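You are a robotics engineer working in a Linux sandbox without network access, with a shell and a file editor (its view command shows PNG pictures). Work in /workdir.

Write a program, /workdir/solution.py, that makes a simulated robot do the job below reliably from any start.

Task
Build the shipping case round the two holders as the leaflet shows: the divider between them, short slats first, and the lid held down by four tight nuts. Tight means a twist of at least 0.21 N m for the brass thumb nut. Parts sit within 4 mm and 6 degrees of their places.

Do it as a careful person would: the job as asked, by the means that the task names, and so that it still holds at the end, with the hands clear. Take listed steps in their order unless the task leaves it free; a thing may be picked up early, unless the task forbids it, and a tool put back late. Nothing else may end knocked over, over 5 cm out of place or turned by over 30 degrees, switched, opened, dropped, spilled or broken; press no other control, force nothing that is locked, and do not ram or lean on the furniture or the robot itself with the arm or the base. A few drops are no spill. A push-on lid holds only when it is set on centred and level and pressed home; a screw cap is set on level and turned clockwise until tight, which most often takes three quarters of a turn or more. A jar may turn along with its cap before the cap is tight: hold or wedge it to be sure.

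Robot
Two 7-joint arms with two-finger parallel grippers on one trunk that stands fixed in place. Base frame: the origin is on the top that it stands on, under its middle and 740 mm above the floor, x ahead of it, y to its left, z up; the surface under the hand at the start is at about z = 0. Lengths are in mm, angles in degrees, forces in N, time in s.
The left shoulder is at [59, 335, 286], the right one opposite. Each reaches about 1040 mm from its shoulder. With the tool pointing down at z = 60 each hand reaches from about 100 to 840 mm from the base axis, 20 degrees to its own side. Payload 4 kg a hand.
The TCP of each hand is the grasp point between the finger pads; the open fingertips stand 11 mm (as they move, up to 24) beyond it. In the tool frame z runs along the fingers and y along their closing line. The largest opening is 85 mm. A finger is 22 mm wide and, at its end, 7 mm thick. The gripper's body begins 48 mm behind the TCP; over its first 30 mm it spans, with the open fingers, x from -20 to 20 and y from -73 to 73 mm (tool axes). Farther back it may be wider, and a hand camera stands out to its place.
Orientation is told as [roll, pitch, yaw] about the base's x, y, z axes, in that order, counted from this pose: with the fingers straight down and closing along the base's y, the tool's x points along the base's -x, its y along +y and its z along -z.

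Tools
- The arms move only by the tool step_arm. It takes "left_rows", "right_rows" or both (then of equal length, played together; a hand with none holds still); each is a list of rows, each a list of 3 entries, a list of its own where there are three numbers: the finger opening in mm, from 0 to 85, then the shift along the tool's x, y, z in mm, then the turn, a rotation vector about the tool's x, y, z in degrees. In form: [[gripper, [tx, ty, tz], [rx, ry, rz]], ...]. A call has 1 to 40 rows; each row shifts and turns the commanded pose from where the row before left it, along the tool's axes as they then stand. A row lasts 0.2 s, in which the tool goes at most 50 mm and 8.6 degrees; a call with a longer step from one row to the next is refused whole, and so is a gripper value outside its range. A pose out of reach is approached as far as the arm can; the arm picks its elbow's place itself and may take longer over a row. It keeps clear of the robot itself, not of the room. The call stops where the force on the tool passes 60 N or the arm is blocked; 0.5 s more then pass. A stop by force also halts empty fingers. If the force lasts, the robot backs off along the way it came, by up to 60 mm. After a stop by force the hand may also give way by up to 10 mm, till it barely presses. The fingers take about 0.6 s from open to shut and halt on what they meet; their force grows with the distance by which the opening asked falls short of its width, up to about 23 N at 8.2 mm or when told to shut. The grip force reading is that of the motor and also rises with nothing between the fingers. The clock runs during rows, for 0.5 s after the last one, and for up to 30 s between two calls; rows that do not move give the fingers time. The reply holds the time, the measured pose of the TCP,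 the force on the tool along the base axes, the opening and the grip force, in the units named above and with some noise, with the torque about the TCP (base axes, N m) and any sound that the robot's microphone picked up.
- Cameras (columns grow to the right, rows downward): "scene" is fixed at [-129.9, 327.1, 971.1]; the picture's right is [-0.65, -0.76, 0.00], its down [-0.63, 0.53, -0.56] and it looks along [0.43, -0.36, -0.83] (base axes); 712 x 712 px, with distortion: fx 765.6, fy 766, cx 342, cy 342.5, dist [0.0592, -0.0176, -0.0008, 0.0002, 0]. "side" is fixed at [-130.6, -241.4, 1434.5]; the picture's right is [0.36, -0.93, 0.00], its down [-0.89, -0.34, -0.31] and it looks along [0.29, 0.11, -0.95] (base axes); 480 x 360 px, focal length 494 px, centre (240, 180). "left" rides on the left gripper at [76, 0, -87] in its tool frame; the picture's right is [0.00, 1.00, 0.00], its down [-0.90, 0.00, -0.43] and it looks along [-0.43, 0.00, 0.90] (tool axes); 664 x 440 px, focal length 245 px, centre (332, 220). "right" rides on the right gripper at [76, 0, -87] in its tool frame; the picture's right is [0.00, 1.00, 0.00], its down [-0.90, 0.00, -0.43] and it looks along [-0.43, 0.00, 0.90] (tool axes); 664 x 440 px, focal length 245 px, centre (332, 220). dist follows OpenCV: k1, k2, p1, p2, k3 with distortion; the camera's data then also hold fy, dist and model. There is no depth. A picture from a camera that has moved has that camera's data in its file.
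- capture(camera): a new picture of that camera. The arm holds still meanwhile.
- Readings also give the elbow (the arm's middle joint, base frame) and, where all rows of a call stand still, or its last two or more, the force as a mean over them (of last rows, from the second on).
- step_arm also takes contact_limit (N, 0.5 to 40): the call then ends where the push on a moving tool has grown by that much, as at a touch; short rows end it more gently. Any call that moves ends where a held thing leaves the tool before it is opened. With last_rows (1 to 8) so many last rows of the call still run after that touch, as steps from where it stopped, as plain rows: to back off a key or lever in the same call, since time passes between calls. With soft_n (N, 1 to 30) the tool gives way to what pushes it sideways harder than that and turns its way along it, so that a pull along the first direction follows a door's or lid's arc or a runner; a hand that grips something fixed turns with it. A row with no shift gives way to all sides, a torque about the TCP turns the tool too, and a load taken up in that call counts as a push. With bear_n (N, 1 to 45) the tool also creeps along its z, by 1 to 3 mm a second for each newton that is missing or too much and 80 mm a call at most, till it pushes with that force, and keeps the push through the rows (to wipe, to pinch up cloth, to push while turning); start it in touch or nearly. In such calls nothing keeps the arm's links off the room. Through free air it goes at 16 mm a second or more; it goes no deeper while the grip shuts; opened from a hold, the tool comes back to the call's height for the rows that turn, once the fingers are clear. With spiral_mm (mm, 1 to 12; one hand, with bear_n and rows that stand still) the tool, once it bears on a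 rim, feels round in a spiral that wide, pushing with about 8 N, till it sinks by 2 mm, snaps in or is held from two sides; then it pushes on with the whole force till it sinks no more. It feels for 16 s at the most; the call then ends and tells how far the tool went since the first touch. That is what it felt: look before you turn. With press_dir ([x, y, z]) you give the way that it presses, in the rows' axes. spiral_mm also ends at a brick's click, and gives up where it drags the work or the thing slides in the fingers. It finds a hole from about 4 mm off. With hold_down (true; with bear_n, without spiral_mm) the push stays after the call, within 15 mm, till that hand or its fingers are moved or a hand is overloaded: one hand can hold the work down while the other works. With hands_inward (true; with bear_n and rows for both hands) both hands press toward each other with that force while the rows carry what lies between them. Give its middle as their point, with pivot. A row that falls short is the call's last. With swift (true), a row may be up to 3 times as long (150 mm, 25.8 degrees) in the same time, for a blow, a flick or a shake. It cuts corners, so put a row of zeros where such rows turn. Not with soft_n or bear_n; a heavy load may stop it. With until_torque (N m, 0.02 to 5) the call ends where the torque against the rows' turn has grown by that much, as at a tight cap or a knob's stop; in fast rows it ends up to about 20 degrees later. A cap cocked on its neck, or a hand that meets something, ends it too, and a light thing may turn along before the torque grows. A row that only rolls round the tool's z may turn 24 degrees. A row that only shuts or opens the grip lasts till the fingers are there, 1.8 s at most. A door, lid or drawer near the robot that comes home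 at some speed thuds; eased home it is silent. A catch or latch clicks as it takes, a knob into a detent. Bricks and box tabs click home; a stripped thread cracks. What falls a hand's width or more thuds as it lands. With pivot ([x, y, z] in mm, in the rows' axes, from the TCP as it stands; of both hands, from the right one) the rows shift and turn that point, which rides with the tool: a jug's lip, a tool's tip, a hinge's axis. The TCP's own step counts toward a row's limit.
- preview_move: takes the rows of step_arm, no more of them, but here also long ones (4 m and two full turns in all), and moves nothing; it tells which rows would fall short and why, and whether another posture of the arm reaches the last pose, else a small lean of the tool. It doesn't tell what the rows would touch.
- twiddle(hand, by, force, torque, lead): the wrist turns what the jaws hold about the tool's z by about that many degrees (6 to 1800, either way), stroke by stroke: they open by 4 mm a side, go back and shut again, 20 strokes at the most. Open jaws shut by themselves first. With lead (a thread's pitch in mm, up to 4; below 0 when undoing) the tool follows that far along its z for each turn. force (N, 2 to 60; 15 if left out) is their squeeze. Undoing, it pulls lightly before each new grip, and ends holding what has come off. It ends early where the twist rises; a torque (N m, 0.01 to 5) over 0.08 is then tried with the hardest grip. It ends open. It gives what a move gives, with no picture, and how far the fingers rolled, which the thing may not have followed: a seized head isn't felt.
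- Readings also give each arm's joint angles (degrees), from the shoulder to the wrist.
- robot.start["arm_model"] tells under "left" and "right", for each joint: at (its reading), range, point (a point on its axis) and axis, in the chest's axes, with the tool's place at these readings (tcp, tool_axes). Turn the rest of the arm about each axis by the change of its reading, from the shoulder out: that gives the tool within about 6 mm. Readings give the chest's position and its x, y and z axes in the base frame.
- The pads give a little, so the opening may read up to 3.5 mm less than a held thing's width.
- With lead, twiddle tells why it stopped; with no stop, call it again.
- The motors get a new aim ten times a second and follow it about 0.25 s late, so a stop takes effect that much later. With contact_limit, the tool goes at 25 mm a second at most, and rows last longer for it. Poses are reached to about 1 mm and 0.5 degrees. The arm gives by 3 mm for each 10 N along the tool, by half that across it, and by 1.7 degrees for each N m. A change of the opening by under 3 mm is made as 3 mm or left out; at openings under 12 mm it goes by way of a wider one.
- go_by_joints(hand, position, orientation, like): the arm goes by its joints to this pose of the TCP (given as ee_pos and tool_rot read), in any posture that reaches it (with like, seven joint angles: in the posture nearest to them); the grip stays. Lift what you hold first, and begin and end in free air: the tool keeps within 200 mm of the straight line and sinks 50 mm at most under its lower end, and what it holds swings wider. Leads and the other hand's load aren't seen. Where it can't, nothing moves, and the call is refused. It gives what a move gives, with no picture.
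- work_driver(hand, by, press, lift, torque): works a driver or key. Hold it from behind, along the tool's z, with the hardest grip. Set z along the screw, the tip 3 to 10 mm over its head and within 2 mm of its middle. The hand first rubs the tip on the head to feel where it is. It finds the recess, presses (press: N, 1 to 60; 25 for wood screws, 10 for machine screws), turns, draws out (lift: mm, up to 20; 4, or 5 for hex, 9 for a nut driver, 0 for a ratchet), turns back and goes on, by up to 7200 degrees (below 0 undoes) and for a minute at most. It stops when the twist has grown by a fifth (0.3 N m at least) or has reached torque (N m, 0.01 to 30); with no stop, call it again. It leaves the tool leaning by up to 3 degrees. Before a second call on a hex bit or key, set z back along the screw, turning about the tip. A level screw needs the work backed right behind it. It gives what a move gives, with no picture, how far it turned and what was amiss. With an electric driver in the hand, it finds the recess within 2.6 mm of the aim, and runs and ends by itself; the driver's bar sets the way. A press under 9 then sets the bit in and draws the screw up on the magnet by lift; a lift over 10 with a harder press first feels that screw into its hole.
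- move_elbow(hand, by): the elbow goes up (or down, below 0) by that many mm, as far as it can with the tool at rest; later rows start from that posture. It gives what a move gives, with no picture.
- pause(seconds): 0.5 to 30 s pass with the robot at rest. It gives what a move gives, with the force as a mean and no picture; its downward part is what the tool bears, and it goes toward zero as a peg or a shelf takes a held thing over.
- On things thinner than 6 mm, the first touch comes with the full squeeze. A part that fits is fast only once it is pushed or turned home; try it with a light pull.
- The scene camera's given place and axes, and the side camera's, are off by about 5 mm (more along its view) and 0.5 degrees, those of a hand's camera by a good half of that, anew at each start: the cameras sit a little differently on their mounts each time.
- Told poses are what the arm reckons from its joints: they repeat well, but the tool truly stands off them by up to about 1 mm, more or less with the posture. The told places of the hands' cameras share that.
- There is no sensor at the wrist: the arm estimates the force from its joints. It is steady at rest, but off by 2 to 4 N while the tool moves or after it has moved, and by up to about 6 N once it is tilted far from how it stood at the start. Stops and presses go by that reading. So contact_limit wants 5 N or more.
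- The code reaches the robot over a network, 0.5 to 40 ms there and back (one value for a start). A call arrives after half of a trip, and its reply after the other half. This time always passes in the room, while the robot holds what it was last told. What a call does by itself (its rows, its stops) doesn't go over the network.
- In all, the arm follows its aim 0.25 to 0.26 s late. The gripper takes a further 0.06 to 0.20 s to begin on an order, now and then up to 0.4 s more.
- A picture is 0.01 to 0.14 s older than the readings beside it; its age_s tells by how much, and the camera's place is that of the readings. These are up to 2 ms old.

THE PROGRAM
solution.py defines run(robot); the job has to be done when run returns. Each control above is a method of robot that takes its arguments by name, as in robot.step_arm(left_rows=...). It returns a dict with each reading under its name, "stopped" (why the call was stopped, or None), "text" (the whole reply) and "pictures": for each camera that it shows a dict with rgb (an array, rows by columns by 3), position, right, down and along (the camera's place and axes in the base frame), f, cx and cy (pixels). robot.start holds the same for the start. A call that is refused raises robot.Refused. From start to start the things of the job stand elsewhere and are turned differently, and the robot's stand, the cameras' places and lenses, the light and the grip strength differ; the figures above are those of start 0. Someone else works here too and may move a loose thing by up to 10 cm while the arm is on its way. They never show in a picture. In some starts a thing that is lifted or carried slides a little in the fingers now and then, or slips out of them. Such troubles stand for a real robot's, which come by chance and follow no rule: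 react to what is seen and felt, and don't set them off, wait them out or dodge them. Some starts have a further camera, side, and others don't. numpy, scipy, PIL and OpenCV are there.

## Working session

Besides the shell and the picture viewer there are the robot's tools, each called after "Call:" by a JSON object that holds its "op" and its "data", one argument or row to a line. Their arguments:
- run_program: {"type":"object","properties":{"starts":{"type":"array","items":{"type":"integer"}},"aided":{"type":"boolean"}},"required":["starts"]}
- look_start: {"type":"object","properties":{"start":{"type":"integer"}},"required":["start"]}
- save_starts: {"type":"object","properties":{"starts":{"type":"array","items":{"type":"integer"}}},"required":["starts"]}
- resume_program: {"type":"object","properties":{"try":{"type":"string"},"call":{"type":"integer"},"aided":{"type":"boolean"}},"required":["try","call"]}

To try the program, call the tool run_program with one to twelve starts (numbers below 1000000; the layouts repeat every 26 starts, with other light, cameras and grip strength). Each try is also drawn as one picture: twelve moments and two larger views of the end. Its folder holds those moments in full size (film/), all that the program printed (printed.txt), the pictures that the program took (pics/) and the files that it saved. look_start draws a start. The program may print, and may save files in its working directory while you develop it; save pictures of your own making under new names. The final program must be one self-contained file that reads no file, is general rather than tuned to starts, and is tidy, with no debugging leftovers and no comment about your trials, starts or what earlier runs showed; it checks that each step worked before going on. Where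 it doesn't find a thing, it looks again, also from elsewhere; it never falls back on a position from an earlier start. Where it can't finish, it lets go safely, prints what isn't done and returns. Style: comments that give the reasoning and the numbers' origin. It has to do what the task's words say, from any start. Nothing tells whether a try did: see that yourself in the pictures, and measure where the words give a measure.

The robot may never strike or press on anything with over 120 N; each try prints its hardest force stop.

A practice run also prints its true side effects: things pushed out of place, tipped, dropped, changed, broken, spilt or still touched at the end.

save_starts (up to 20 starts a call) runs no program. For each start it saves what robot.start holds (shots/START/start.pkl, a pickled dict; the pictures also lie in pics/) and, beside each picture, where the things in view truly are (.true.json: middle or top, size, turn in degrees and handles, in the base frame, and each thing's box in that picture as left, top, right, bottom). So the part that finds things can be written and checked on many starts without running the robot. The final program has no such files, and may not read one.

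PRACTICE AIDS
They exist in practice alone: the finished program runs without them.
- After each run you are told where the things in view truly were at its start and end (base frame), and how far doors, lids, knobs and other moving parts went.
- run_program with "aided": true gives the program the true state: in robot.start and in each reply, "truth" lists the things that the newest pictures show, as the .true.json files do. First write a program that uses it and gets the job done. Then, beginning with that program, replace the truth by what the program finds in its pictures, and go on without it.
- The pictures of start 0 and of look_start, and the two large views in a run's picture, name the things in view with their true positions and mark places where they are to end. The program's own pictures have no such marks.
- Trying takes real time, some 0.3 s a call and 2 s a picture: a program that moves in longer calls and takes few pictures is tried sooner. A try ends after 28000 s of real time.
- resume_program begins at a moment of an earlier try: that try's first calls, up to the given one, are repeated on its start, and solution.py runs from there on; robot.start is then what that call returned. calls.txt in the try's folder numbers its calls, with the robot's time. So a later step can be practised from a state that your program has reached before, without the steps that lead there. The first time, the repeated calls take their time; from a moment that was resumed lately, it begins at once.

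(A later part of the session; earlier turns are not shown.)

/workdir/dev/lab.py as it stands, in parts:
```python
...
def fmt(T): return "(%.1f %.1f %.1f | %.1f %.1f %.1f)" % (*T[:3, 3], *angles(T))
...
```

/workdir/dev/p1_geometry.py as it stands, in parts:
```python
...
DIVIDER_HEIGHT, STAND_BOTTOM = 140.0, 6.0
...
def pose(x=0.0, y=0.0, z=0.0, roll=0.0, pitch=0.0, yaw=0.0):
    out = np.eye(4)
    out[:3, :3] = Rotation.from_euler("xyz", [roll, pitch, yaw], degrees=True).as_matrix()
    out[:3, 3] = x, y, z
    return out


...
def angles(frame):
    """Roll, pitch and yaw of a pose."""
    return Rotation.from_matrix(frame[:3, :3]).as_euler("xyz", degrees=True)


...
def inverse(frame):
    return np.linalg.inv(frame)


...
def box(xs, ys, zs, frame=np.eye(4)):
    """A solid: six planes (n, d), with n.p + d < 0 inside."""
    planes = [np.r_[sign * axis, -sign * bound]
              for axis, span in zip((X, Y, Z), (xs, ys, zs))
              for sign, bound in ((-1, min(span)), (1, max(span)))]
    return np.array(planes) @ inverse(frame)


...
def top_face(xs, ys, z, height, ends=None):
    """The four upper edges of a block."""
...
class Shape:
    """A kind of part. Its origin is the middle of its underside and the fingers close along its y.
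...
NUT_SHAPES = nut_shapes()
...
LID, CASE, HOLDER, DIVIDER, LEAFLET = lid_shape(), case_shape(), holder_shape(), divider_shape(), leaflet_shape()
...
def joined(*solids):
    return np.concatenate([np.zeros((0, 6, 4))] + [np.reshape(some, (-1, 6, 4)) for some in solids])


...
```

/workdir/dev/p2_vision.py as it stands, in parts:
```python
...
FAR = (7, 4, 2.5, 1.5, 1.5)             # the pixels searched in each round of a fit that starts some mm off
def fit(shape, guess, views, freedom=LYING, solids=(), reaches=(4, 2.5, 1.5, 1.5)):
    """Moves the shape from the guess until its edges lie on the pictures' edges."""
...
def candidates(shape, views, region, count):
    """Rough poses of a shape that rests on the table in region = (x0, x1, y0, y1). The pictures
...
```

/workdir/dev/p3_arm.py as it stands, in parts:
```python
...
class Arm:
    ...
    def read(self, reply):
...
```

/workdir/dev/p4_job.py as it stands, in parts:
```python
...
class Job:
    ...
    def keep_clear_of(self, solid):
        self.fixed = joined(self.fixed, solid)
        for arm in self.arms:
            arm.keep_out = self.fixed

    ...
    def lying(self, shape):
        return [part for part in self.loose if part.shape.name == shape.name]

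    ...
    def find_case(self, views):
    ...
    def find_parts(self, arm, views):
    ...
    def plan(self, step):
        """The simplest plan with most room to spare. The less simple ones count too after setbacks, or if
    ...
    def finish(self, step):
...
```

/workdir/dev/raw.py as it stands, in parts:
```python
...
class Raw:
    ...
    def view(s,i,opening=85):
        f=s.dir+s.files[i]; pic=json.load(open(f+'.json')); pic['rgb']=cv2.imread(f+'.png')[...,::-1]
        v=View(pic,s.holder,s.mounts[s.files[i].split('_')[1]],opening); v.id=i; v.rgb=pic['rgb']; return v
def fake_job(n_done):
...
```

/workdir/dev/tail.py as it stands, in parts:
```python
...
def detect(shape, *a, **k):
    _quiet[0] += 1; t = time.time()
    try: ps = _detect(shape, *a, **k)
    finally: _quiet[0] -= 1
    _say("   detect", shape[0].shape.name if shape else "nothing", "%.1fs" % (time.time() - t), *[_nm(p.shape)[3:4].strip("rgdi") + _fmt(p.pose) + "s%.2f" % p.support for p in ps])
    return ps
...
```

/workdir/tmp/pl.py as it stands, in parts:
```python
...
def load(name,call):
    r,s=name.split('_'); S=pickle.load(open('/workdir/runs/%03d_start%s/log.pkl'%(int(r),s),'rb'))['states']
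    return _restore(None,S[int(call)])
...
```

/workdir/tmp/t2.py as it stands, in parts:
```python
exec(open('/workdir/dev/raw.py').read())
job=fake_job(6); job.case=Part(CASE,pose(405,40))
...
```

```bash
cd /workdir && cat dev/p2_vision.py; cat dev/lab.py | head -60; cat dev/tail.py; cat dev/ed.py
```

```text
# ---------------------------------------------------------------- seeing

def sample(image, pixels):
    """The image at fractional pixel places."""
    flat = np.reshape(pixels, (-1, pixels.shape[-2], 2)).astype(np.float32)
    out = np.concatenate([cv2.remap(image, flat[first:first + 30000], None, cv2.INTER_LINEAR,       # remap's limit
                                    borderMode=cv2.BORDER_REPLICATE) for first in range(0, len(flat), 30000)])
    return out.reshape(pixels.shape[:-1] + image.shape[2:])


def edge_field(image, blur):
    """Edges as double-angle vectors of length 0 to 1. Summed along a line's normal they
    reward an edge that runs with the line and punish one that crosses it."""
    gx, gy = (cv2.Sobel(image, cv2.CV_32F, *order, scale=1 / 8) for order in ((1, 0), (0, 1)))
    xx, yy, xy = (gx * gx).sum(2), (gy * gy).sum(2), (gx * gy).sum(2)
    field = np.dstack([xx - yy, 2 * xy]) / (xx + yy + 9.0 ** 2)[..., None]    # grain stays under 9 a pixel
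    return cv2.GaussianBlur(field, (0, 0), blur)


def camera_pose(picture):
    frame = pose(*picture["position"])
    frame[:3, :3] = Rotation.from_matrix(np.array([picture[key] for key in ("right", "down", "along")]).T).as_matrix()
    return frame


class View:
    """A hand camera's picture. holder is the camera's told pose on the tool, mount the correction
    to that, and load the solids of what the fingers hold, in the tool frame."""

    def __init__(self, picture, holder, mount, opening, load=()):
        self.image = cv2.GaussianBlur(np.asarray(picture["rgb"], np.float32), (0, 0), 0.5)
        self.focal = picture["f"]
        self.centre = np.array([picture["cx"], picture["cy"]]) - 0.5
        self.told = camera_pose(picture)
        self.camera, self.tool = self.told @ twist(mount), self.told @ inverse(holder)
        self.opening, self.load = opening, load
        # Wood and brass are redder than the green mat, whose own tint depends on the camera.
        red, green = self.image[..., 0], self.image[..., 1]
        warmth = (red - green) / (red + green + 20)
        self.warmth = warmth - np.percentile(warmth[:240][green[:240] > 40], 12)

    @property
    def eye(self):
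        return self.camera[:3, 3]

    def from_tool(self, tool):
        """The same camera with the tool at another pose."""
        view = copy.copy(self)
        view.camera, view.tool = tool @ inverse(self.tool) @ self.camera, tool
        return view

    def in_hand(self):
        """The view counted from the tool, for looking at what rides in the fingers."""
        view = self.from_tool(pose())
        view.load = ()
        return view

    def depth(self, points):
        return (points - self.eye) @ self.camera[:3, 2]

    def project(self, points):
        local = (points - self.eye) @ self.camera[:3, :3]
        return local[..., :2] / np.maximum(local[..., 2:], 1.0) * self.focal + self.centre

    def within(self, pixels, border=4):
        height, width = self.image.shape[:2]
        return ((pixels >= border) & (pixels < (width - border, height - border))).all(axis=-1)

    def sees(self, points, solids=()):
        fingers = hand_solids(round(self.opening))[:-len(CAMERA_AND_WRIST)]
        blocks = joined(moved(joined(fingers, self.load), self.tool), solids)
        return self.within(self.project(points)) & (self.depth(points) > 20) & ~hidden(points, self.eye, blocks)

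    def free(self):
        """1 where the picture isn't covered by the gripper, 0 there and along its border."""
        free = np.pad(np.ones(np.subtract(self.image.shape[:2], 2), np.float32), 1)
        for *spans, frame in gripper_pieces(self.opening):
            corners = carry(frame, list(itertools.product(*spans)))
            corners[:, 2] = np.maximum(corners[:, 2], -85)      # the rest is behind the camera
            hull = cv2.convexHull(self.project(carry(self.tool, corners)).astype(np.int32))
            cv2.fillConvexPoly(free, hull, 0)
        return cv2.erode(free, np.ones((9, 9), np.uint8))

    def field(self):
        return edge_field(self.image, 1.0) * self.free[..., None]

    def plane(self, xs, ys, z):
        """Pixels of a level grid of points."""
        grid = np.stack(np.broadcast_arrays(xs[None, :], ys[:, None], z), axis=-1)
        return self.project(grid)


def trace(view, edges, frame):
    """Where a part's edge samples lie, in space and in the picture, and their normals there."""
    points, along = carry(frame, edges[:, :3]), edges[:, 3:6] @ frame[:3, :3].T
    points = points + edges[:, 15:16] * unit(np.cross(along, view.eye - points))
    pixels = view.project(points)
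    normals = unit(view.project(points + 0.1 * along) - pixels)[:, ::-1] * (1, -1)
    return points, pixels, normals


def usable_edges(view, edges, frame, solids):
    """The samples that this view shows, without those whose side face is seen so nearly
    edge-on that its two edges blur into one."""
    points, pixels, normals = trace(view, edges, frame)
    sight = unit(view.eye - points) @ frame[:3, :3]
    first, second = (edges[:, 6:9] * sight).sum(1), (edges[:, 9:12] * sight).sum(1)
    flank = np.abs(((view.project(points + edges[:, 12:15] @ frame[:3, :3].T) - pixels) * normals).sum(1))
    blurred = (second > 0) & (flank > 0.4) & (flank < 3.0)
    facing = (np.maximum(first, second) > GRAZING) | (edges[:, 15] != 0)
    return edges[facing & ~blurred & view.sees(points, solids)]


def find_steps(view, pixels, normals, reach):
    """Along each normal, the offset of the best colour step within reach, and its steepness."""
    ticks = np.arange(-reach - 2.5, reach + 2.51, 0.25)
    line = pixels[:, None] + normals[:, None] * ticks[:, None]
    along = (normals[:, ::-1] * (1, -1))[:, None]
    profile = sum(sample(view.image, line + k * along) for k in (-0.8, 0, 0.8)) / 3

    def steepness(values):
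        return 4 * np.linalg.norm(ndimage.gaussian_filter1d(values, 1.5, axis=1, order=1), axis=2)

    slope = steepness(profile)
    peaks = (slope == ndimage.maximum_filter1d(slope, 5, axis=1)) & (np.abs(ticks) <= reach + 0.5)
    merit = np.sqrt(slope) * peaks / (1 + 0.5 * (ticks / reach) ** 2)
    best, rows = merit.argmax(1), np.arange(len(pixels))
    # The lens blurs light, not grey levels: only with the gamma undone is the step's middle where
    # the edge is. A side that is too bright for the camera spreads, by 0.15 pixels for each clipped colour.
    slope_of_light = steepness((profile / 255) ** 2.2) * (np.abs(ticks - ticks[best, None]) <= 1.75)
    weight = np.maximum(slope_of_light - 0.6 * slope_of_light.max(1, keepdims=True), 0) + 1e-12
    clipped = (profile > 250).sum(2)
    spread = 0.15 * (clipped[rows, best + 8] - clipped[rows, best - 8])
    return (weight * ticks).sum(1) / weight.sum(1) + spread, slope[rows, best] * (merit[rows, best] > 0)


LYING = (10, 10, 1.0, 0.3, 0.3, 6)      # how far a fit may move a part that rests on something level
LEANING = (4, 4, 4, 0.3, 8, 8)          # and a nut that leans on something
FAR = (7, 4, 2.5, 1.5, 1.5)             # the pixels searched in each round of a fit that starts some mm off


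def fit(shape, guess, views, freedom=LYING, solids=(), reaches=(4, 2.5, 1.5, 1.5)):
    """Moves the shape from the guess until its edges lie on the pictures' edges."""
    step, stiffness = np.zeros(6), np.diag(1 / np.array(freedom, float) ** 2)
    edges = [usable_edges(view, shape.edges, guess, solids) for view in views]
    pairs = [(view, rows) for view, rows in zip(views, edges) if len(rows)]
    if sum(map(len, edges)) < 12:
        return Part(shape, guess, 0.0)
    for reach in reaches:
        frame, slopes, offsets, strengths, slack = guess @ twist(step), [], [], [], []
        for view, rows in pairs:
            points, pixels, normals = trace(view, rows, frame)
            offset, strength = find_steps(view, pixels, normals, reach)
            outward = (normals * (pixels - view.centre)).sum(1, keepdims=True)
            by_shift = np.hstack([normals * view.focal, -outward]) @ view.camera[:3, :3].T
            by_shift /= view.depth(points)[:, None]
            by_turn = np.radians(np.cross(points - frame[:3, 3], by_shift))
            slopes.append(np.hstack([by_shift @ guess[:3, :3], by_turn @ guess[:3, :3]]))
            offsets.append(offset)
            strengths.append(strength)
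            slack.append(0.55 + 0.2 * view.focal / view.depth(points))      # the shapes are good to 0.2 mm
        slopes, offsets, found = np.vstack(slopes), np.hstack(offsets), np.hstack(strengths) > 5
        change = np.zeros(6)
        for scale in (reach, reach / 2, reach / 4, reach / 4):
            weight = found / (1 + ((offsets - slopes @ change) / scale) ** 2) ** 2 / 0.7 ** 2
            change = np.linalg.solve(slopes.T * weight @ slopes + stiffness,
                                     slopes.T * weight @ offsets - stiffness @ step)
        step = step + change
    agrees, groups = found & (np.abs(offsets - slopes @ change) < np.hstack(slack)), np.vstack(edges)[:, 16]
    shown = [k for k in set(groups) if np.sum(groups == k) > np.sum(shape.edges[:, 16] == k) / 3]
    support = min([agrees.mean()] + [agrees[groups == k].mean() + 0.3 for k in shown])
    return Part(shape, guess @ twist(step), float(support))


def woodenness(part, views, solids=()):
    """The share of the part's inner points that don't show the mat's colour."""
    points, votes = carry(part.pose, part.shape.inner), []
    for view in views:
        pixels = view.project(points)
        bright = sample(view.image, pixels)[:, 0] > 225         # where the red is clipped, the colour is lost
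        votes += list(((sample(view.warmth, pixels) > 0.045) | bright)[view.sees(points, solids)])
    return float(np.mean(votes)) if votes else 0.0


def level_template(shape, yaw):
    """The shape's level upper edges, turned: their places, their heights in steps of 4 mm below the
    topmost one, and their normals as double-angle vectors."""
    rows = shape.edges[(np.abs(shape.edges[:, 5]) < 0.8) & (shape.edges[:, [8, 11]].max(axis=1) > 0.01)]
    turn = pose(z=shape.rest, yaw=yaw)
    points, along = carry(turn, rows[:, :3]), rows[:, 3:6] @ turn[:3, :3].T
    double = 2 * np.arctan2(along[:, 0], -along[:, 1])
    top = points[:, 2].max()
    heights = np.round(top - 4 * np.round((top - points[:, 2]) / 4 - 1e-6), 1)
    return points[:, :2], heights, np.c_[np.cos(double), np.sin(double)].astype(np.float32)


def candidates(shape, views, region, count):
    """Rough poses of a shape that rests on the table in region = (x0, x1, y0, y1). The pictures
    are laid onto the planes of its edges, where only edges at that height agree between them."""
    cell = 2.0 if shape.period else 1.0
    places, heights, _ = level_template(shape, 0)
    extent = np.linalg.norm(places, axis=1).max()
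    pad = int(extent / cell) + 2
    xs, ys = (np.arange(a - pad * cell, b + pad * cell, cell) for a, b in (region[:2], region[2:]))
    fields = {z: np.zeros((len(ys), len(xs), 3), np.float32) for z in set(heights)}
    for view in views:
        for z, total in fields.items():
            pixels = view.plane(xs, ys, z)
            seen = cv2.erode(sample(view.free, pixels), np.ones((5, 5), np.uint8))
            total += np.dstack([edge_field(sample(view.image, pixels), 0.9) * seen[..., None], seen])
    fields = {z: [total[..., k] / np.maximum(total[..., 2], 1) for k in (0, 1)] for z, total in fields.items()}
    best = np.full((len(ys) - 2 * pad, len(xs) - 2 * pad), -1.0, np.float32)
    best_yaw = np.zeros_like(best)
    for yaw in np.arange(0, shape.period or 1, np.degrees(1.8 * cell / extent)):
        score = np.zeros_like(best)
        places, heights, normals = level_template(shape, yaw)
        for (i, j), z, normal in zip(np.round(places / cell).astype(int) + pad, heights, normals):
            for field, weight in zip(fields[z], normal):
                score += weight * field[j:j + best.shape[0], i:i + best.shape[1]]
        score /= len(places)
        best_yaw[score > best] = yaw
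        best = np.maximum(best, score)
    rows, columns = np.nonzero((best == ndimage.maximum_filter(best, 7)) & (best > 0.1))
    order = np.argsort(-best[rows, columns])[:count]
    return [Part(shape, pose(xs[columns[k] + pad], ys[rows[k] + pad], shape.rest, yaw=best_yaw[rows[k], columns[k]]))
            for k in order]


def nut_candidates(views, region, solids, level=0.0):
    """Rough poses of nuts that may lie any way. On its side a nut has few plain edges, but brass has far
    less blue in it than the mat or the lid, so it is looked for as a spot of that colour."""
    xs, ys = (np.arange(a - 24, b + 25, 2.0) for a, b in (region[:2], region[2:]))
    layers = []
    for view in views:
        pixels = view.plane(xs, ys, level + 10)
        red, _, blue = np.moveaxis(sample(view.image, pixels), 2, 0)
        layers.append(np.ma.array((red - blue) / (red + blue + 20), mask=sample(view.free, pixels) < 1))
    brass, radius = np.ma.median(np.ma.stack(layers), axis=0).filled(0), 2 * np.hypot(*np.mgrid[-11:12, -11:12])
    score = (cv2.filter2D(brass, -1, (radius < 9) / np.sum(radius < 9))
             - ndimage.percentile_filter(brass, 70, footprint=(radius > 18) & (radius < 23)))[12:-12, 12:-12]
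    least = 0.2 if level else 0.12      # the ends of the lid's handle are yellowish too
    spots = sorted((-score[j, i], xs[i + 12], ys[j + 12])
                   for j, i in np.argwhere((score == ndimage.maximum_filter(score, 11)) & (score > least)))
    spots = [(x, y) for _, x, y in spots if clearance([x, y, level + 10], solids) > -3][:5]
    guesses = [Part(shape, pose(x, y, level, yaw=yaw))
               for x, y in spots for shape in NUT_SHAPES for yaw in range(0, shape.period or 1, 30)]
    for (x, y), lean, yaw in itertools.product(spots, (-60, -40, -20, 20, 40, 60), range(0, 360, 30)):
        if clearance([x, y, level + 10], solids) < NUT_RADIUS + 3:      # so near to something that it may lean on it
            frame = pose(x, y, level + NUT_RADIUS, 0, lean, yaw) @ pose(z=-NUT_RADIUS)
            guesses.append(Part(NUT_SHAPES[1], frame, astray=True))
    return guesses


def clearest(fits, views, count, solids, gap):
    """Up to count of the fits that are well borne out and whose inner points keep that gap from the solids."""
    parts = []
    for part in sorted(fits, key=lambda part: -part.support):
        inner = carry(part.pose, part.shape.inner)
        if (part.support >= part.shape.least and woodenness(part, views, solids) > 0.75
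                and clearance(inner, solids_of(parts)) > 5 and clearance(inner, solids) > gap):
            parts.append(part)
    return parts[:count]


def detect(guesses, views, count, solids):
    """Up to count of the guessed parts, as they truly rest. Heights come out right to 1.5 mm, so
    a fit that sinks or rises farther counts for less."""
    fits = [fit(guess.shape, guess.pose, views, LEANING if guess.astray else LYING, solids, (4, 4, 2.5, 1.5, 1.5))
< truncated lines 271-367 >
...leniency, True))
    return clearest(fits, views, count, solids, -2)       # it may lean on something


def holes_in(view, z):
    """Middles of the dark round holes in the faces that lie z above the table."""
    xs, ys = np.arange(60.0, 560), np.arange(-700.0, 700)
    pixels = view.plane(xs, ys, z)
    sharp = np.linalg.norm(np.gradient(pixels, axis=1), axis=2) > 0.45      # a hole spans 4 pixels or more
    red = sample(view.image[..., 0], pixels)
    radius = np.hypot(*np.mgrid[-8:9, -8:9])
    core = cv2.filter2D(red, -1, (radius < 3.3) / np.sum(radius < 3.3))
    collar = cv2.erode(cv2.GaussianBlur(red, (0, 0), 0.8), ((radius > 6.6) & (radius < 7.6)).astype(np.uint8))
    contrast = (collar - core) / (collar + 20) * (sharp & view.within(pixels, 12))
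    hole = Shape("hole", [ring(0, 0, 0, HOLE_RADIUS, 24)])
    fits = [fit(hole, pose(xs[i], ys[j], z), [view], (5, 5, 0.01, 0.01, 0.01, 0.01), reaches=(2, 1.5))
            for j, i in zip(*np.nonzero((contrast == ndimage.maximum_filter(contrast, 11)) & (contrast > 0.25)))]
    return [part.pose[:3, 3] for part in fits if part.support > 0.85]


def calibrate(views):
    """The correction of a hand camera's told pose that makes the slats' and the lid's holes
    stand still from view to view. Also gives how many sightings agree with it."""
    sightings = [(k, place) for k, view in enumerate(views) for place in holes_in(view, SLAT_HEIGHT)]
    holes, used = [], set()
    for _, place in sightings:          # no two holes are nearer than 30 mm to each other
        near = [n for n, (_, other) in enumerate(sightings) if n not in used and np.linalg.norm(other - place) < 17]
        if len({sightings[n][0] for n in near}) == len(near) >= 3:
            used.update(near)
            holes.append([sightings[n] for n in near])
    if len(holes) < 4:
        return np.zeros(6), 0
    which = np.array([(n, k) for n, seen in enumerate(holes) for k, _ in seen])
    pixels = np.array([views[k].project(place) for seen in holes for k, place in seen])
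    told = np.array([view.told for view in views])
    # The unknowns are the mount's shift and turn and the holes' places, each with a prior.
    prior = np.r_[np.zeros(6), np.ravel([seen[0][1] for seen in holes])]
    spread = np.r_[5, 5, 8, 0.5, 0.5, 0.5, np.full(3 * len(holes), 50.0)]

    def errors(values):
        cameras = inverse(told @ twist(values[:6]))[which[:, 1]]
        local = np.einsum("nij,nj->ni", cameras[:, :3, :3], values[6:].reshape(-1, 3)[which[:, 0]]) + cameras[:, :3, 3]
        return np.r_[np.ravel(local[:, :2] / local[:, 2:] * views[0].focal + views[0].centre - pixels),
                     0.3 * (values - prior) / spread]

    values = prior.copy()
    for scales in ((10, 5, 2, 1), (3, 1.5, 0.8, 0.8)):
        for scale in scales:
            error = errors(values)
            slopes = np.array([(errors(values + 1e-3 * axis) - error) / 1e-3 for axis in np.eye(len(values))]).T
            weight = 1 / (1 + (error / scale) ** 2)
            weight[pixels.size:] = 1
            values -= np.linalg.solve(slopes.T * weight @ slopes, slopes.T * weight @ error)
        # Now it is plain which holes are the lid's. Their known heights fix the mount along its view.
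        prior[8::3] = np.where(values[8::3] > (SLAT_HEIGHT + LID_THICKNESS) / 2, SLAT_HEIGHT, LID_THICKNESS)
        spread[8::3] = 0.2
    return values[:6], int(np.sum(np.abs(errors(values)[:pixels.size]).reshape(-1, 2).max(axis=1) < 0.8))


"""offline helpers: R=Run(8); R.view(id), R.show([fit numbers])"""
import pickle,glob,json,sys,time
exec(''.join(open('/workdir/dev/'+f).read() for f in ('p1_geometry.py','p2_vision.py','p3_arm.py','p4_job.py')))
np.set_printoptions(suppress=True,precision=2,linewidth=200)
SH={s.name:s for s in list(globals().values()) if isinstance(s,Shape)}
SH.update(nut1=NUT_SHAPES[1],nut2=NUT_SHAPES[2])
def fmt(T): return "(%.1f %.1f %.1f | %.1f %.1f %.1f)" % (*T[:3, 3], *angles(T))
class Run:
    def __init__(s,n):
        n,_,st=str(n).partition('_'); s.dir=glob.glob(f'/workdir/runs/{int(n):03d}_start'+(st or '*'))[0]; d=pickle.load(open(s.dir+'/log.pkl','rb'))
        s.fits,s.states=d['fits'],d['states']; s.views={v['id']:v for v in d['views']}
        s.mounts={}
        for v in d['views']: s.mounts[v['hand']]=v['mount']
        s.files=sorted(glob.glob(s.dir+'/pics/*.png'),key=lambda f:int(f.split('/')[-1].split('_')[0]))
        s.files=[f for f in s.files if not f.split('/')[-1].startswith('000')][-len(s.views):]
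        s.file=dict(zip(sorted(s.views),s.files))
    def view(s,i,mount=None):
        v=s.views[i]; T=v['told']
        pic=dict(rgb=cv2.imread(s.file[i])[...,::-1],f=245.,cx=332.,cy=220.,position=T[:3,3],right=T[:3,0],down=T[:3,1],along=T[:3,2])
        w=View(pic,v['holder'],s.mounts[v['hand']] if mount is None else mount,v['opening'],v['load']); w.id=i; w.rgb=pic['rgb']; return w
    def fit_views(s,k):
        f=s.fits[k]; return [s.view(i).in_hand() if f['in_hand'] else s.view(i) for i in f['views']]
    def refit(s,k,**kw):
        f=s.fits[k]; return fit(SH[f['shape']],f['guess'],s.fit_views(k),*f['a'],**{**f['k'],**kw})
    def draw(s,k,which=-1,size=660,part=None):
        f=s.fits[k]; solids=f['k'].get('solids',f['a'][1] if len(f['a'])>1 else ())
        return overlay(s.fit_views(k)[which],SH[f['shape']],f['pose'] if part is None else part.pose,solids,size,'fit%d'%k)
def overlay(v,shape,T,solids=(),size=660,tag=''):
    rows=usable_edges(v,shape.edges,T,solids)
    if not len(rows): return cv2.resize(v.rgb[...,::-1],(size,size))
    _,px,n=trace(v,rows,T); off,st=find_steps(v,px,n,1.5)
    c=(px.min(0)+px.max(0))/2; h=max((px.max(0)-px.min(0)).max()/2+15,40); z=size/2/h
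    M=np.array([[z,0,size/2-z*c[0]],[0,z,size/2-z*c[1]]]); im=cv2.warpAffine(np.ascontiguousarray(v.rgb[...,::-1]),M,(size,size),flags=cv2.INTER_CUBIC)
    for p,o,t in zip(px,off,st):
        q=M@np.r_[p,1]; cv2.circle(im,tuple(int(a*16) for a in q),24,(0,255,0) if t>5 and abs(o)<.7 else (0,0,255) if t>5 else (255,0,0),-1,cv2.LINE_AA,4)
    cv2.putText(im,'%s v%d'%(tag,v.id),(5,20),0,.6,(0,255,255),2); return im
def sheet(ims,n=3,out='/workdir/tmp/a.jpg'):
    ims=list(ims)
    while len(ims)%n: ims.append(ims[0]*0)
    cv2.imwrite(out,np.vstack([np.hstack(ims[i:i+n]) for i in range(0,len(ims),n)]))
if __name__=='__main__':
    R=Run(sys.argv[1])
    if sys.argv[2]=='v':
        ims=[]
        for i in map(int,sys.argv[3:]):
            im=cv2.imread(R.file[i]); cv2.putText(im,str(i),(5,25),0,.8,(0,0,255),2); ims.append(im)
        sheet(ims,min(3,len(ims)) if len(ims)!=4 else 2)
    else: sheet([R.draw(*map(int,k.split(':'))) for k in sys.argv[2:]],min(3,len(sys.argv)-2))


# ================================================================ debugging (dev builds only)
import pickle, time, traceback, os, base64
_LOG = open("log.txt", "w"); _FITS = []; _VIEWS = []; _T0 = time.time()
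_SHAPES = {s.name: s for s in globals().values() if isinstance(s, Shape)}
_SHAPES.update(nut1=NUT_SHAPES[1], nut2=NUT_SHAPES[2]); _KEY = {id(s): k for k, s in _SHAPES.items()}
def _nm(s): return _KEY.get(id(s), s.name)
def _say(*a):
    print(*a, file=_LOG); _LOG.flush()
def _fmt(T, tool=False):
    return "(%.1f %.1f %.1f | %.1f %.1f %.1f)" % (*T[:3, 3], *angles(T @ DOWN if tool else T))

class _Proxy:
    def __init__(s, robot, n):
        s._r, s.n, s.start, s.Refused, s.t = robot, n, robot.start, robot.Refused, 0
    def __getattr__(s, name):
        def call(**kw):
            s.n += 1; t0 = time.time()
            try: out = getattr(s._r, name)(**kw)
            except s.Refused as e: _say("#%d REFUSED %s" % (s.n, name), str(e)[:300]); raise
            if name in ("capture", "pause"): return out
            if name == "preview_move": _say("#%d preview" % s.n, out["text"][:600]); return out
            h = kw.get("hand") or ("left" if "left_rows" in kw else "right")
            s.t = out["time"]
            extra = [l for l in out["text"].split("\n") if l.startswith("heard") or (name != "step_arm" and not l.startswith(("left", "right", "chest", "time")))]
            _say("#%d t%.1f r%.1f %s %s" % (s.n, s.t, time.time() - t0, name, h), {k: (len(v) if k.endswith("rows") else np.round(v, 1).tolist() if isinstance(v, list) else v) for k, v in kw.items() if k != "hand"}, out[h + "_ee_pos"], out[h + "_tool_rot"],
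                 "F", out[h + "_ft_force"], "M", out[h + "_moment"], "w", out[h + "_grip_width"], "g%.0f" % out[h + "_gripper_force"], "q", np.round(out[h + "_joint angles"]).astype(int).tolist(), (out["stopped"] or "")[:150], extra or "")
            return out
        return call

_look = Arm.look
def _look2(self):
    v = _look(self); v.id = self.robot.n
    _VIEWS.append(dict(id=v.id, hand=self.name, told=v.told, holder=self.holder, mount=self.mount.copy(), opening=v.opening, load=v.load))
    return v
Arm.look = _look2
_fit = fit; _quiet = [0]; _steady = [0]
def fit(shape, guess, views, *a, **k):
    p = _fit(shape, guess, views, *a, **k)
    if not _quiet[0] and shape.name != "hole":
        inh = bool(np.allclose(views[0].tool, np.eye(4)))
        if inh and a[0] is STEADY: _steady[0] = len(_FITS)
        _FITS.append(dict(shape=_nm(shape), guess=guess, pose=p.pose, support=p.support, views=[v.id for v in views], in_hand=inh, a=a, k=k))
        if not (inh and a[0] is SLID and not np.allclose(guess, _FITS[_steady[0]]["guess"])): _say("   fit%d" % (len(_FITS) - 1), _nm(shape), "hand" if inh else "", [v.id for v in views], _fmt(p.pose), "moved", np.round(untwist(inverse(guess) @ p.pose), 1).tolist(), "s%.2f" % p.support)
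    return p
_detect = detect
def detect(shape, *a, **k):
    _quiet[0] += 1; t = time.time()
    try: ps = _detect(shape, *a, **k)
    finally: _quiet[0] -= 1
    _say("   detect", shape[0].shape.name if shape else "nothing", "%.1fs" % (time.time() - t), *[_nm(p.shape)[3:4].strip("rgdi") + _fmt(p.pose) + "s%.2f" % p.support for p in ps])
    return ps
_detect_astray = detect_astray
def detect_astray(shape, *a, **k):
    _quiet[0] += 1; t = time.time()
    try: ps = _detect_astray(shape, *a, **k)
    finally: _quiet[0] -= 1
    _say("   astray", shape.name, "%.1fs" % (time.time() - t), *[_fmt(p.pose) + "s%.2f" % p.support for p in ps])
    return ps
_plan = Job.plan
def _plan2(self, step):
    t = time.time(); p = _plan(self, step)
    _say("   plan %.1fs cost %.1f" % (time.time() - t, p.cost), p.arm.name, _nm(p.part.shape), "ASTRAY" if p.part.astray else "", _fmt(p.part.pose), "tool", _fmt(p.part.pose @ p.grasp, True), "w%.0f o%.0f" % (p.width, p.opening),
         "MEET " + _fmt(p.meeting[0], True) + _fmt(p.meeting[0] @ inverse(p.grasp if p.settled is None else p.settled) @ p.meeting[1], True) if p.meeting else "",
         "" if p.settled is None else "PRY", "" if p.shove is None else "SHOVE %s" % p.shove.round())
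    return p
Job.plan = _plan2
_in_place = Job.in_place
def _in_place2(self, step, views, *a):
    _quiet[0] += len(views) > 1
    try: r = _in_place(self, step, views, *a)
    finally: _quiet[0] -= len(views) > 1
    if len(views) > 1: _say("   in_place", step.shape.name, r)
    return r
Job.in_place = _in_place2
_calibrate = calibrate
def calibrate(views):
    m = _calibrate(views); _say("   calibrate", np.round(m[0], 2), m[1]); return m
_find_case = Job.find_case
def _find_case2(self, views):
    _quiet[0] += 1
    try: _find_case(self, views)
    finally: _quiet[0] -= 1
    _say("   case", _fmt(self.case.pose), "s%.2f" % self.case.support)
Job.find_case = _find_case2
_misfit = Job.misfit
def _misfit2(self, *a):
    m = _misfit(self, *a); _say("   misfit %.2f" % m[0], np.round(m[1], 1)); return m
Job.misfit = _misfit2
_ll = Job.locate_load
def _ll2(self, arm):
    v = _ll(arm)
    if not np.allclose(arm.load.pose, _FITS[_steady[0]]["pose"]): _say("   SLID to", _fmt(arm.load.pose), "s%.2f" % arm.load.support)
    return v
Job.locate_load = _ll2
_tinit = Trouble.__init__
def _tinit2(self, *a):
    _tinit(self, *a); _say("!! TROUBLE", *a)
Trouble.__init__ = _tinit2

def _pp(p): return p and (p.shape.name, p.pose, p.support)
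def _up(p): return p and Part(_SHAPES[p[0]], p[1], p[2])
class _P(pickle.Pickler):
    def persistent_id(s, o):
        if isinstance(o, Shape): return "S" + _nm(o)
        if isinstance(o, _Proxy): return "robot"
    def reducer_override(s, o):
        if type(o).__name__ in ("Job", "Arm", "Part", "Step", "Tightening", "Centring") and not isinstance(o, type): return (dict, (), None, None, iter([("__c", type(o).__name__), *[kv for kv in vars(o).items() if kv[0] != "mishaps"]]))
        return NotImplemented
def _dump(job):
    import io; f = io.BytesIO(); _P(f).dump(job); return f.getvalue()
def _restore(robot, data):
    import io
    class U(pickle.Unpickler):
        def persistent_load(s, k): return robot if k == "robot" else _SHAPES[k[1:]]
    memo = {}
    def build(o):
        if isinstance(o, list): return [build(x) for x in o]
        if isinstance(o, dict) and "__c" in o:
            if id(o) not in memo:
                c = globals()[o["__c"]]; memo[id(o)] = n = c.__new__(c); vars(n).update({k: build(v) for k, v in o.items() if k != "__c"})
            return memo[id(o)]
        return o
    raw = U(io.BytesIO(data)).load(); job = build(raw); job.setbacks = 0
    if robot:
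        job.mishaps = (Trouble, robot.Refused)
        for arm in job.arms: arm.read(robot.start)
    return job
_STATES = {}
def _mark(job, what):
    n = job.arms[0].robot.n; _STATES[n] = _dump(job)
    _say("== call %d real %.0fs:" % (n, time.time() - _T0), what)
def _marked(name):
    f = getattr(Job, name)
    def g(self, *a, **k):
        _mark(self, "%s, %d steps left, next %s" % (name, len(self.steps), getattr(self.steps[0].shape, "name", "tighten") if self.steps else "")); return f(self, *a, **k)
    setattr(Job, name, g)
for _n in ("put_in", "survey", "insert", "tighten", "hand_over", "centre"):
    if hasattr(Job, _n): _marked(_n)

_RESUME = None
def experiment(job): job.run()
#EXPERIMENT
def run(robot):
    job = None
    try:
        if _RESUME:
            n, d = pickle.loads(base64.b64decode(_RESUME)); proxy = _Proxy(robot, n); job = _restore(proxy, d)
        else:
            proxy = _Proxy(robot, 0); job = Job(proxy)
        experiment(job)
    except Exception:
        traceback.print_exc(); _say(traceback.format_exc())
    finally:
        if job: _mark(job, "end")
        pickle.dump(dict(fits=_FITS, views=_VIEWS, states=_STATES), open("log.pkl", "wb"))
        print("end: real %.0f s, robot %.0f s, %d calls, %d steps left" % (time.time() - _T0, proxy.t, proxy.n, len(job.steps)))
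class Ed:
    def __init__(s,p): s.p='/workdir/dev/'+p; s.s=open(s.p).read()
    def sub(s,a,b):
        assert s.s.count(a)==1,(s.s.count(a),a); s.s=s.s.replace(a,b); return s
    def between(s,a,b,new):
        i=s.s.index(a); j=s.s.index(b,i) if b else len(s.s); s.s=s.s[:i]+new+s.s[j:]; return s
    def save(s): open(s.p,'w').write(s.s)
```

```bash
cd /workdir && sed -n 266,292p dev/p2_vision.py; cat > tmp/n1.py <<'E'
exec(open('/workdir/dev/raw.py').read())
def scene(run,ids,first):
    R=Raw(run); job=fake_job(0)
    lid=[i for i in R.ids if 'left' in R.files[i]][:6]; rid=[i for i in R.ids if 'right' in R.files[i]][:6]
    vs=[R.view(i) for i in rid]; job.find_case(vs)
    vs=[R.view(i) for i in lid]; job.find_case(vs); job.find_parts(job.arms[1],vs)
    d=job.lying(DIVIDER)[0]; print('divider',fmt(d.pose))
    job.keep_clear_of(box((-45, 45), (-18, 18), (-STAND_BOTTOM, 22), d.pose)); job.loose=[]
    for st in job.steps[:-2]: job.finish(st)
    vs=[R.view(i) for i in ids]
    job.find_case(vs); job.find_parts(job.arms[1],vs)
    print('case',fmt(job.case.pose),[(NUT_SHAPES.index(p.shape),fmt(p.pose),p.support,p.astray) for p in job.loose])
    return R,job,vs,d
if __name__=='__main__':
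  for run,ids in (('066_start189',[1177,1180,1183,1186,1190,1193]),('066_start189',[1196,1199,1202,1205,1208,1211]),('066_start194',[1092,1095,1098,1101,1104,1107,1110,1114,1117,1120,1123,1126]),('066_start194',[1129,1132,1135,1138,1141,1144])):
    R,job,vs,d=scene(run,ids,0)
    for p in job.loose: print('in stand frame',fmt(inverse(d.pose)@p.pose),'in case frame',fmt(inverse(job.case.pose)@p.pose))
    try: p=job.plan(job.steps[0]); print(p.cost)
    except Trouble as t: print(t)
E
python3 tmp/n1.py
```

```text
def detect(guesses, views, count, solids):
    """Up to count of the guessed parts, as they truly rest. Heights come out right to 1.5 mm, so
    a fit that sinks or rises farther counts for less."""
    fits = [fit(guess.shape, guess.pose, views, LEANING if guess.astray else LYING, solids, (4, 4, 2.5, 1.5, 1.5))
            for guess in guesses]
    for part, guess in zip(fits, guesses):
        part.support -= max(abs(part.pose[2, 3] - guess.pose[2, 3]) - 1.5, 0) / 10
        part.astray = guess.pose[2, 3] > guess.shape.rest
    return clearest(fits, views, count, solids, 1)


def edge_strength(view, points, along):
    """How plainly the picture shows edges that run through the points in those directions."""
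    pixels = view.project(points)
    x, y = np.moveaxis(unit(view.project(points + along) - pixels), -1, 0)
    return (sample(view.field, pixels) * np.stack([y * y - x * x, -2 * x * y], axis=-1)).sum(-1)


def stray_lines(view, parts):
    """The picture's straight lines that are no edges of the gripper or of these parts, as pairs of pixels."""
    free = view.free.copy()
    for part in parts:
        places, along = part.shape.edges[:, :3], part.shape.edges[:, 3:6]
        strokes = carry(part.pose, np.stack([places - 5 * along, places + 5 * along], axis=1))
        strokes = view.project(strokes[view.depth(strokes[:, 0]) > 50])
        cv2.polylines(free, np.round(strokes).astype(np.int32), False, 0, 2)
divider (459.2 203.9 6.1 | -0.1 -0.0 86.2)
case (405.5 -59.7 -0.9 | -0.1 -0.1 -0.4) [(0, '(404.4 89.0 -0.2 | -0.0 0.0 -0.0)', 0.9208333333333333, np.False_)]
in stand frame (-118.4 47.0 -6.2 | -0.1 0.1 -86.2) in case frame (-2.2 148.7 0.9 | 0.1 0.1 0.4)
no nut can be had
divider (459.2 203.9 6.1 | -0.1 -0.0 86.2)
case (405.5 -59.3 -0.5 | -0.0 -0.1 -0.3) [(0, '(404.3 88.8 -0.6 | -0.0 0.0 -0.0)', 0.9343629343629344, np.False_)]
in stand frame (-118.5 47.1 -6.5 | -0.0 0.1 -86.2) in case frame (-2.1 148.2 -0.0 | -0.0 0.1 0.3)
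no nut can be had
divider (473.8 237.4 6.1 | -0.2 0.0 89.3)
case (402.9 7.5 -0.6 | -0.0 -0.3 -1.0) [(1, '(489.8 243.2 5.2 | -87.4 87.1 -118.1)', 0.6206896551724138, np.True_)]
in stand frame (6.1 -15.9 -1.0 | -91.1 87.0 148.9) in case frame (83.0 237.1 5.3 | -92.9 87.0 -122.7)
no nut can be had
divider (473.8 237.4 6.1 | -0.2 0.0 89.3)
case (402.9 7.1 -1.0 | -0.2 -0.3 -0.9) [(2, '(501.6 236.8 -0.5 | 0.0 0.0 0.0)', 0.8582995951417004, np.False_)]
in stand frame (-0.2 -27.8 -6.7 | 0.0 0.2 -89.3) in case frame (95.0 231.4 0.6 | 0.2 0.3 0.9)
no nut can be had
```

```bash
cd /workdir && cat > tmp/n2.py <<'E'
exec(open('/workdir/dev/raw.py').read())
import sys
for st in (184,185,186,187,189,190,192,193,194,195):
    R=Raw('066_start%d'%st); job=fake_job(0)
    lid=[i for i in R.ids if 'left' in R.files[i]][:6]; rid=[i for i in R.ids if 'right' in R.files[i]][:6]
    vs=[R.view(i) for i in rid]; job.find_case(vs); job.find_parts(job.arms[0],vs)
    vs=[R.view(i) for i in lid]; job.find_case(vs); job.find_parts(job.arms[1],vs)
    d=job.lying(DIVIDER)[0]
    h='left' if d.pose[1,3]>0 else 'right'
    first=R.view((lid if h=='left' else rid)[0]).eye
    later=[i for i in R.ids[12:] if h in R.files[i] and np.linalg.norm(np.array(json.load(open(R.dir+R.files[i]+'.json'))['position'])-first)<25]
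    k=R.ids.index(later[-1]); vs=[R.view(i) for i in R.ids[k:k+6]]
    best=[]
    for L in (28,30,32):
      for w in (13,14,15,16):
        for H in (20,23,26,29):
            S=Shape('s',[top_face((-L,L),(3.5,w),H,H,2)+top_face((-L,L),(-w,-3.5),H,H,2)])
            p=fit(S,pose(*d.pose[:2,3],yaw=angles(d.pose)[2]),vs,(10,10,.01,.1,.1,6),reaches=FAR)
            best.append((round(p.support,2),L,w,H,fmt(inverse(d.pose)@p.pose)))
    print(st,fmt(d.pose),sorted(best)[-2:])
E
python3 tmp/n2.py
```

```text
184 (454.3 350.4 5.2 | 0.2 0.0 90.3) [(0.47, 32, 13, 23, '(-2.4 -1.2 -5.2 | -0.2 -0.0 -0.6)'), (0.48, 32, 16, 29, '(-0.7 -0.5 -5.2 | -0.2 -0.0 -0.2)')]
185 (470.6 264.0 5.1 | 0.0 -0.0 104.5) [(0.53, 32, 16, 23, '(2.5 -1.1 -5.1 | -0.0 0.0 -0.4)'), (0.54, 28, 16, 23, '(6.5 -1.1 -5.1 | -0.0 0.0 -0.6)')]
186 (515.4 219.9 5.6 | -0.2 0.0 114.8) [(0.61, 28, 16, 23, '(6.7 0.2 -5.6 | 0.2 -0.1 0.3)'), (0.62, 32, 16, 23, '(2.7 0.1 -5.6 | 0.2 -0.1 0.4)')]
187 (479.2 256.5 6.2 | 0.1 -0.2 68.9) [(0.51, 30, 16, 26, '(-4.8 0.0 -6.2 | -0.1 0.2 -0.3)'), (0.51, 32, 16, 26, '(-2.7 0.1 -6.2 | -0.1 0.2 -0.3)')]
189 (459.2 203.9 6.1 | -0.1 -0.0 86.2) [(0.5, 30, 16, 29, '(-1.4 0.9 -6.1 | 0.1 0.0 -0.0)'), (0.53, 32, 16, 29, '(0.6 1.1 -6.1 | 0.1 0.0 0.2)')]
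190 (467.5 263.1 5.9 | 0.0 -0.0 85.7) [(0.49, 30, 16, 29, '(-2.4 1.2 -5.9 | -0.0 0.0 0.2)'), (0.53, 32, 16, 29, '(-0.1 1.2 -5.9 | -0.0 0.0 0.2)')]
192 (432.7 94.8 5.7 | 0.0 0.1 105.3) [(0.49, 32, 16, 23, '(2.5 -0.2 -5.7 | -0.0 -0.1 -0.4)'), (0.5, 28, 13, 23, '(6.5 -0.4 -5.7 | -0.0 -0.1 -0.3)')]
193 (448.8 134.6 6.2 | -0.0 0.0 88.8) [(0.5, 32, 16, 29, '(1.7 0.8 -6.2 | 0.0 -0.0 0.2)'), (0.51, 30, 16, 29, '(3.6 0.8 -6.2 | 0.0 -0.0 0.1)')]
194 (473.8 237.4 6.1 | -0.2 0.0 89.3) [(0.47, 32, 16, 23, '(1.7 5.3 -6.1 | 0.2 -0.0 0.1)'), (0.47, 32, 16, 29, '(-0.8 6.4 -6.1 | 0.2 -0.0 0.3)')]
195 (457.5 127.4 5.7 | 0.0 -0.1 101.2) [(0.48, 30, 16, 26, '(-3.9 1.4 -5.7 | -0.0 0.1 0.4)'), (0.48, 32, 16, 26, '(3.2 1.4 -5.8 | -0.0 0.1 0.5)')]
```

```bash
cd /workdir && sed -i 's/for L in (28,30,32)/for L in (34,35,36)/; s/for w in (13,14,15,16)/for w in (14,15,16,17)/; s/for H in (20,23,26,29)/for H in (22,24,26,28)/; s/for st in (.*/for st in (184,186,189,192,194,195):/' tmp/n2.py && python3 tmp/n2.py
```

```text
184 (454.3 350.4 5.2 | 0.2 0.0 90.3) [(0.91, 35, 17, 22, '(0.4 -1.2 -5.2 | -0.2 -0.0 -0.8)'), (0.92, 34, 17, 24, '(-0.1 -1.0 -5.2 | -0.2 -0.0 -0.5)')]
186 (515.4 219.9 5.6 | -0.2 0.0 114.8) [(0.9, 36, 17, 24, '(-1.1 0.4 -5.6 | 0.2 -0.0 0.1)'), (0.95, 35, 17, 24, '(0.0 0.4 -5.6 | 0.2 -0.0 0.2)')]
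189 (459.2 203.9 6.1 | -0.1 -0.0 86.2) [(0.92, 34, 17, 24, '(0.0 -0.3 -6.1 | 0.1 0.0 -0.0)'), (0.94, 35, 17, 24, '(0.0 -0.3 -6.1 | 0.1 0.0 0.0)')]
192 (432.7 94.8 5.7 | 0.0 0.1 105.3) [(0.88, 34, 17, 24, '(0.7 0.1 -5.7 | -0.0 -0.1 -0.5)'), (0.9, 35, 17, 24, '(0.4 0.1 -5.7 | -0.0 -0.1 -0.5)')]
194 (473.8 237.4 6.1 | -0.2 0.0 89.3) [(0.91, 34, 17, 24, '(-1.3 5.3 -6.1 | 0.2 -0.0 0.1)'), (0.93, 35, 17, 24, '(-1.0 5.3 -6.1 | 0.2 -0.0 0.1)')]
195 (457.5 127.4 5.7 | 0.0 -0.1 101.2) [(0.95, 34, 17, 24, '(0.4 0.9 -5.7 | -0.0 0.1 -0.0)'), (0.96, 35, 17, 24, '(-0.0 0.8 -5.7 | -0.0 0.1 -0.1)')]
```

```bash
cd /workdir && cat > tmp/n3.py <<'E'
exec(open('/workdir/dev/raw.py').read())
R=Raw('066_start194')
S=Shape('s',[top_face((-35,35),(3.5,17),24,24,2)+top_face((-35,35),(-17,-3.5),24,24,2)],0.7,[box((-35,35),(-17,17),(0,24))],[(x,y,24) for x in (-25,0,25) for y in (-10,10)])
for ids in ([685,688,691,694,697,700],[1079],[1092,1095,1098,1101,1104,1107],[1129,1132,1135,1138,1141,1144]):
    vs=[R.view(i) for i in ids]
    t=time.time(); ps=detect(candidates(S,vs,(110,660,-100,610),7),vs,3,joined())
    print(ids,[(fmt(p.pose),p.support) for p in ps],time.time()-t)
E
python3 tmp/n3.py
```

```text
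[685, 688, 691, 694, 697, 700] [('(474.8 237.2 0.0 | -0.1 -0.1 88.9)', 0.9307692307692308)] 0.2538471221923828
[1079] [('(474.7 237.7 0.1 | 0.0 -0.0 88.5)', 0.9615384615384616)] 0.14502644538879395
[1092, 1095, 1098, 1101, 1104, 1107] [('(468.7 236.3 -0.0 | -0.1 -0.1 89.2)', 0.8914728682170543)] 0.25896596908569336
[1129, 1132, 1135, 1138, 1141, 1144] [('(468.5 236.4 -0.2 | -0.1 -0.0 89.3)', 0.9384615384615385)] 0.26817941665649414
```

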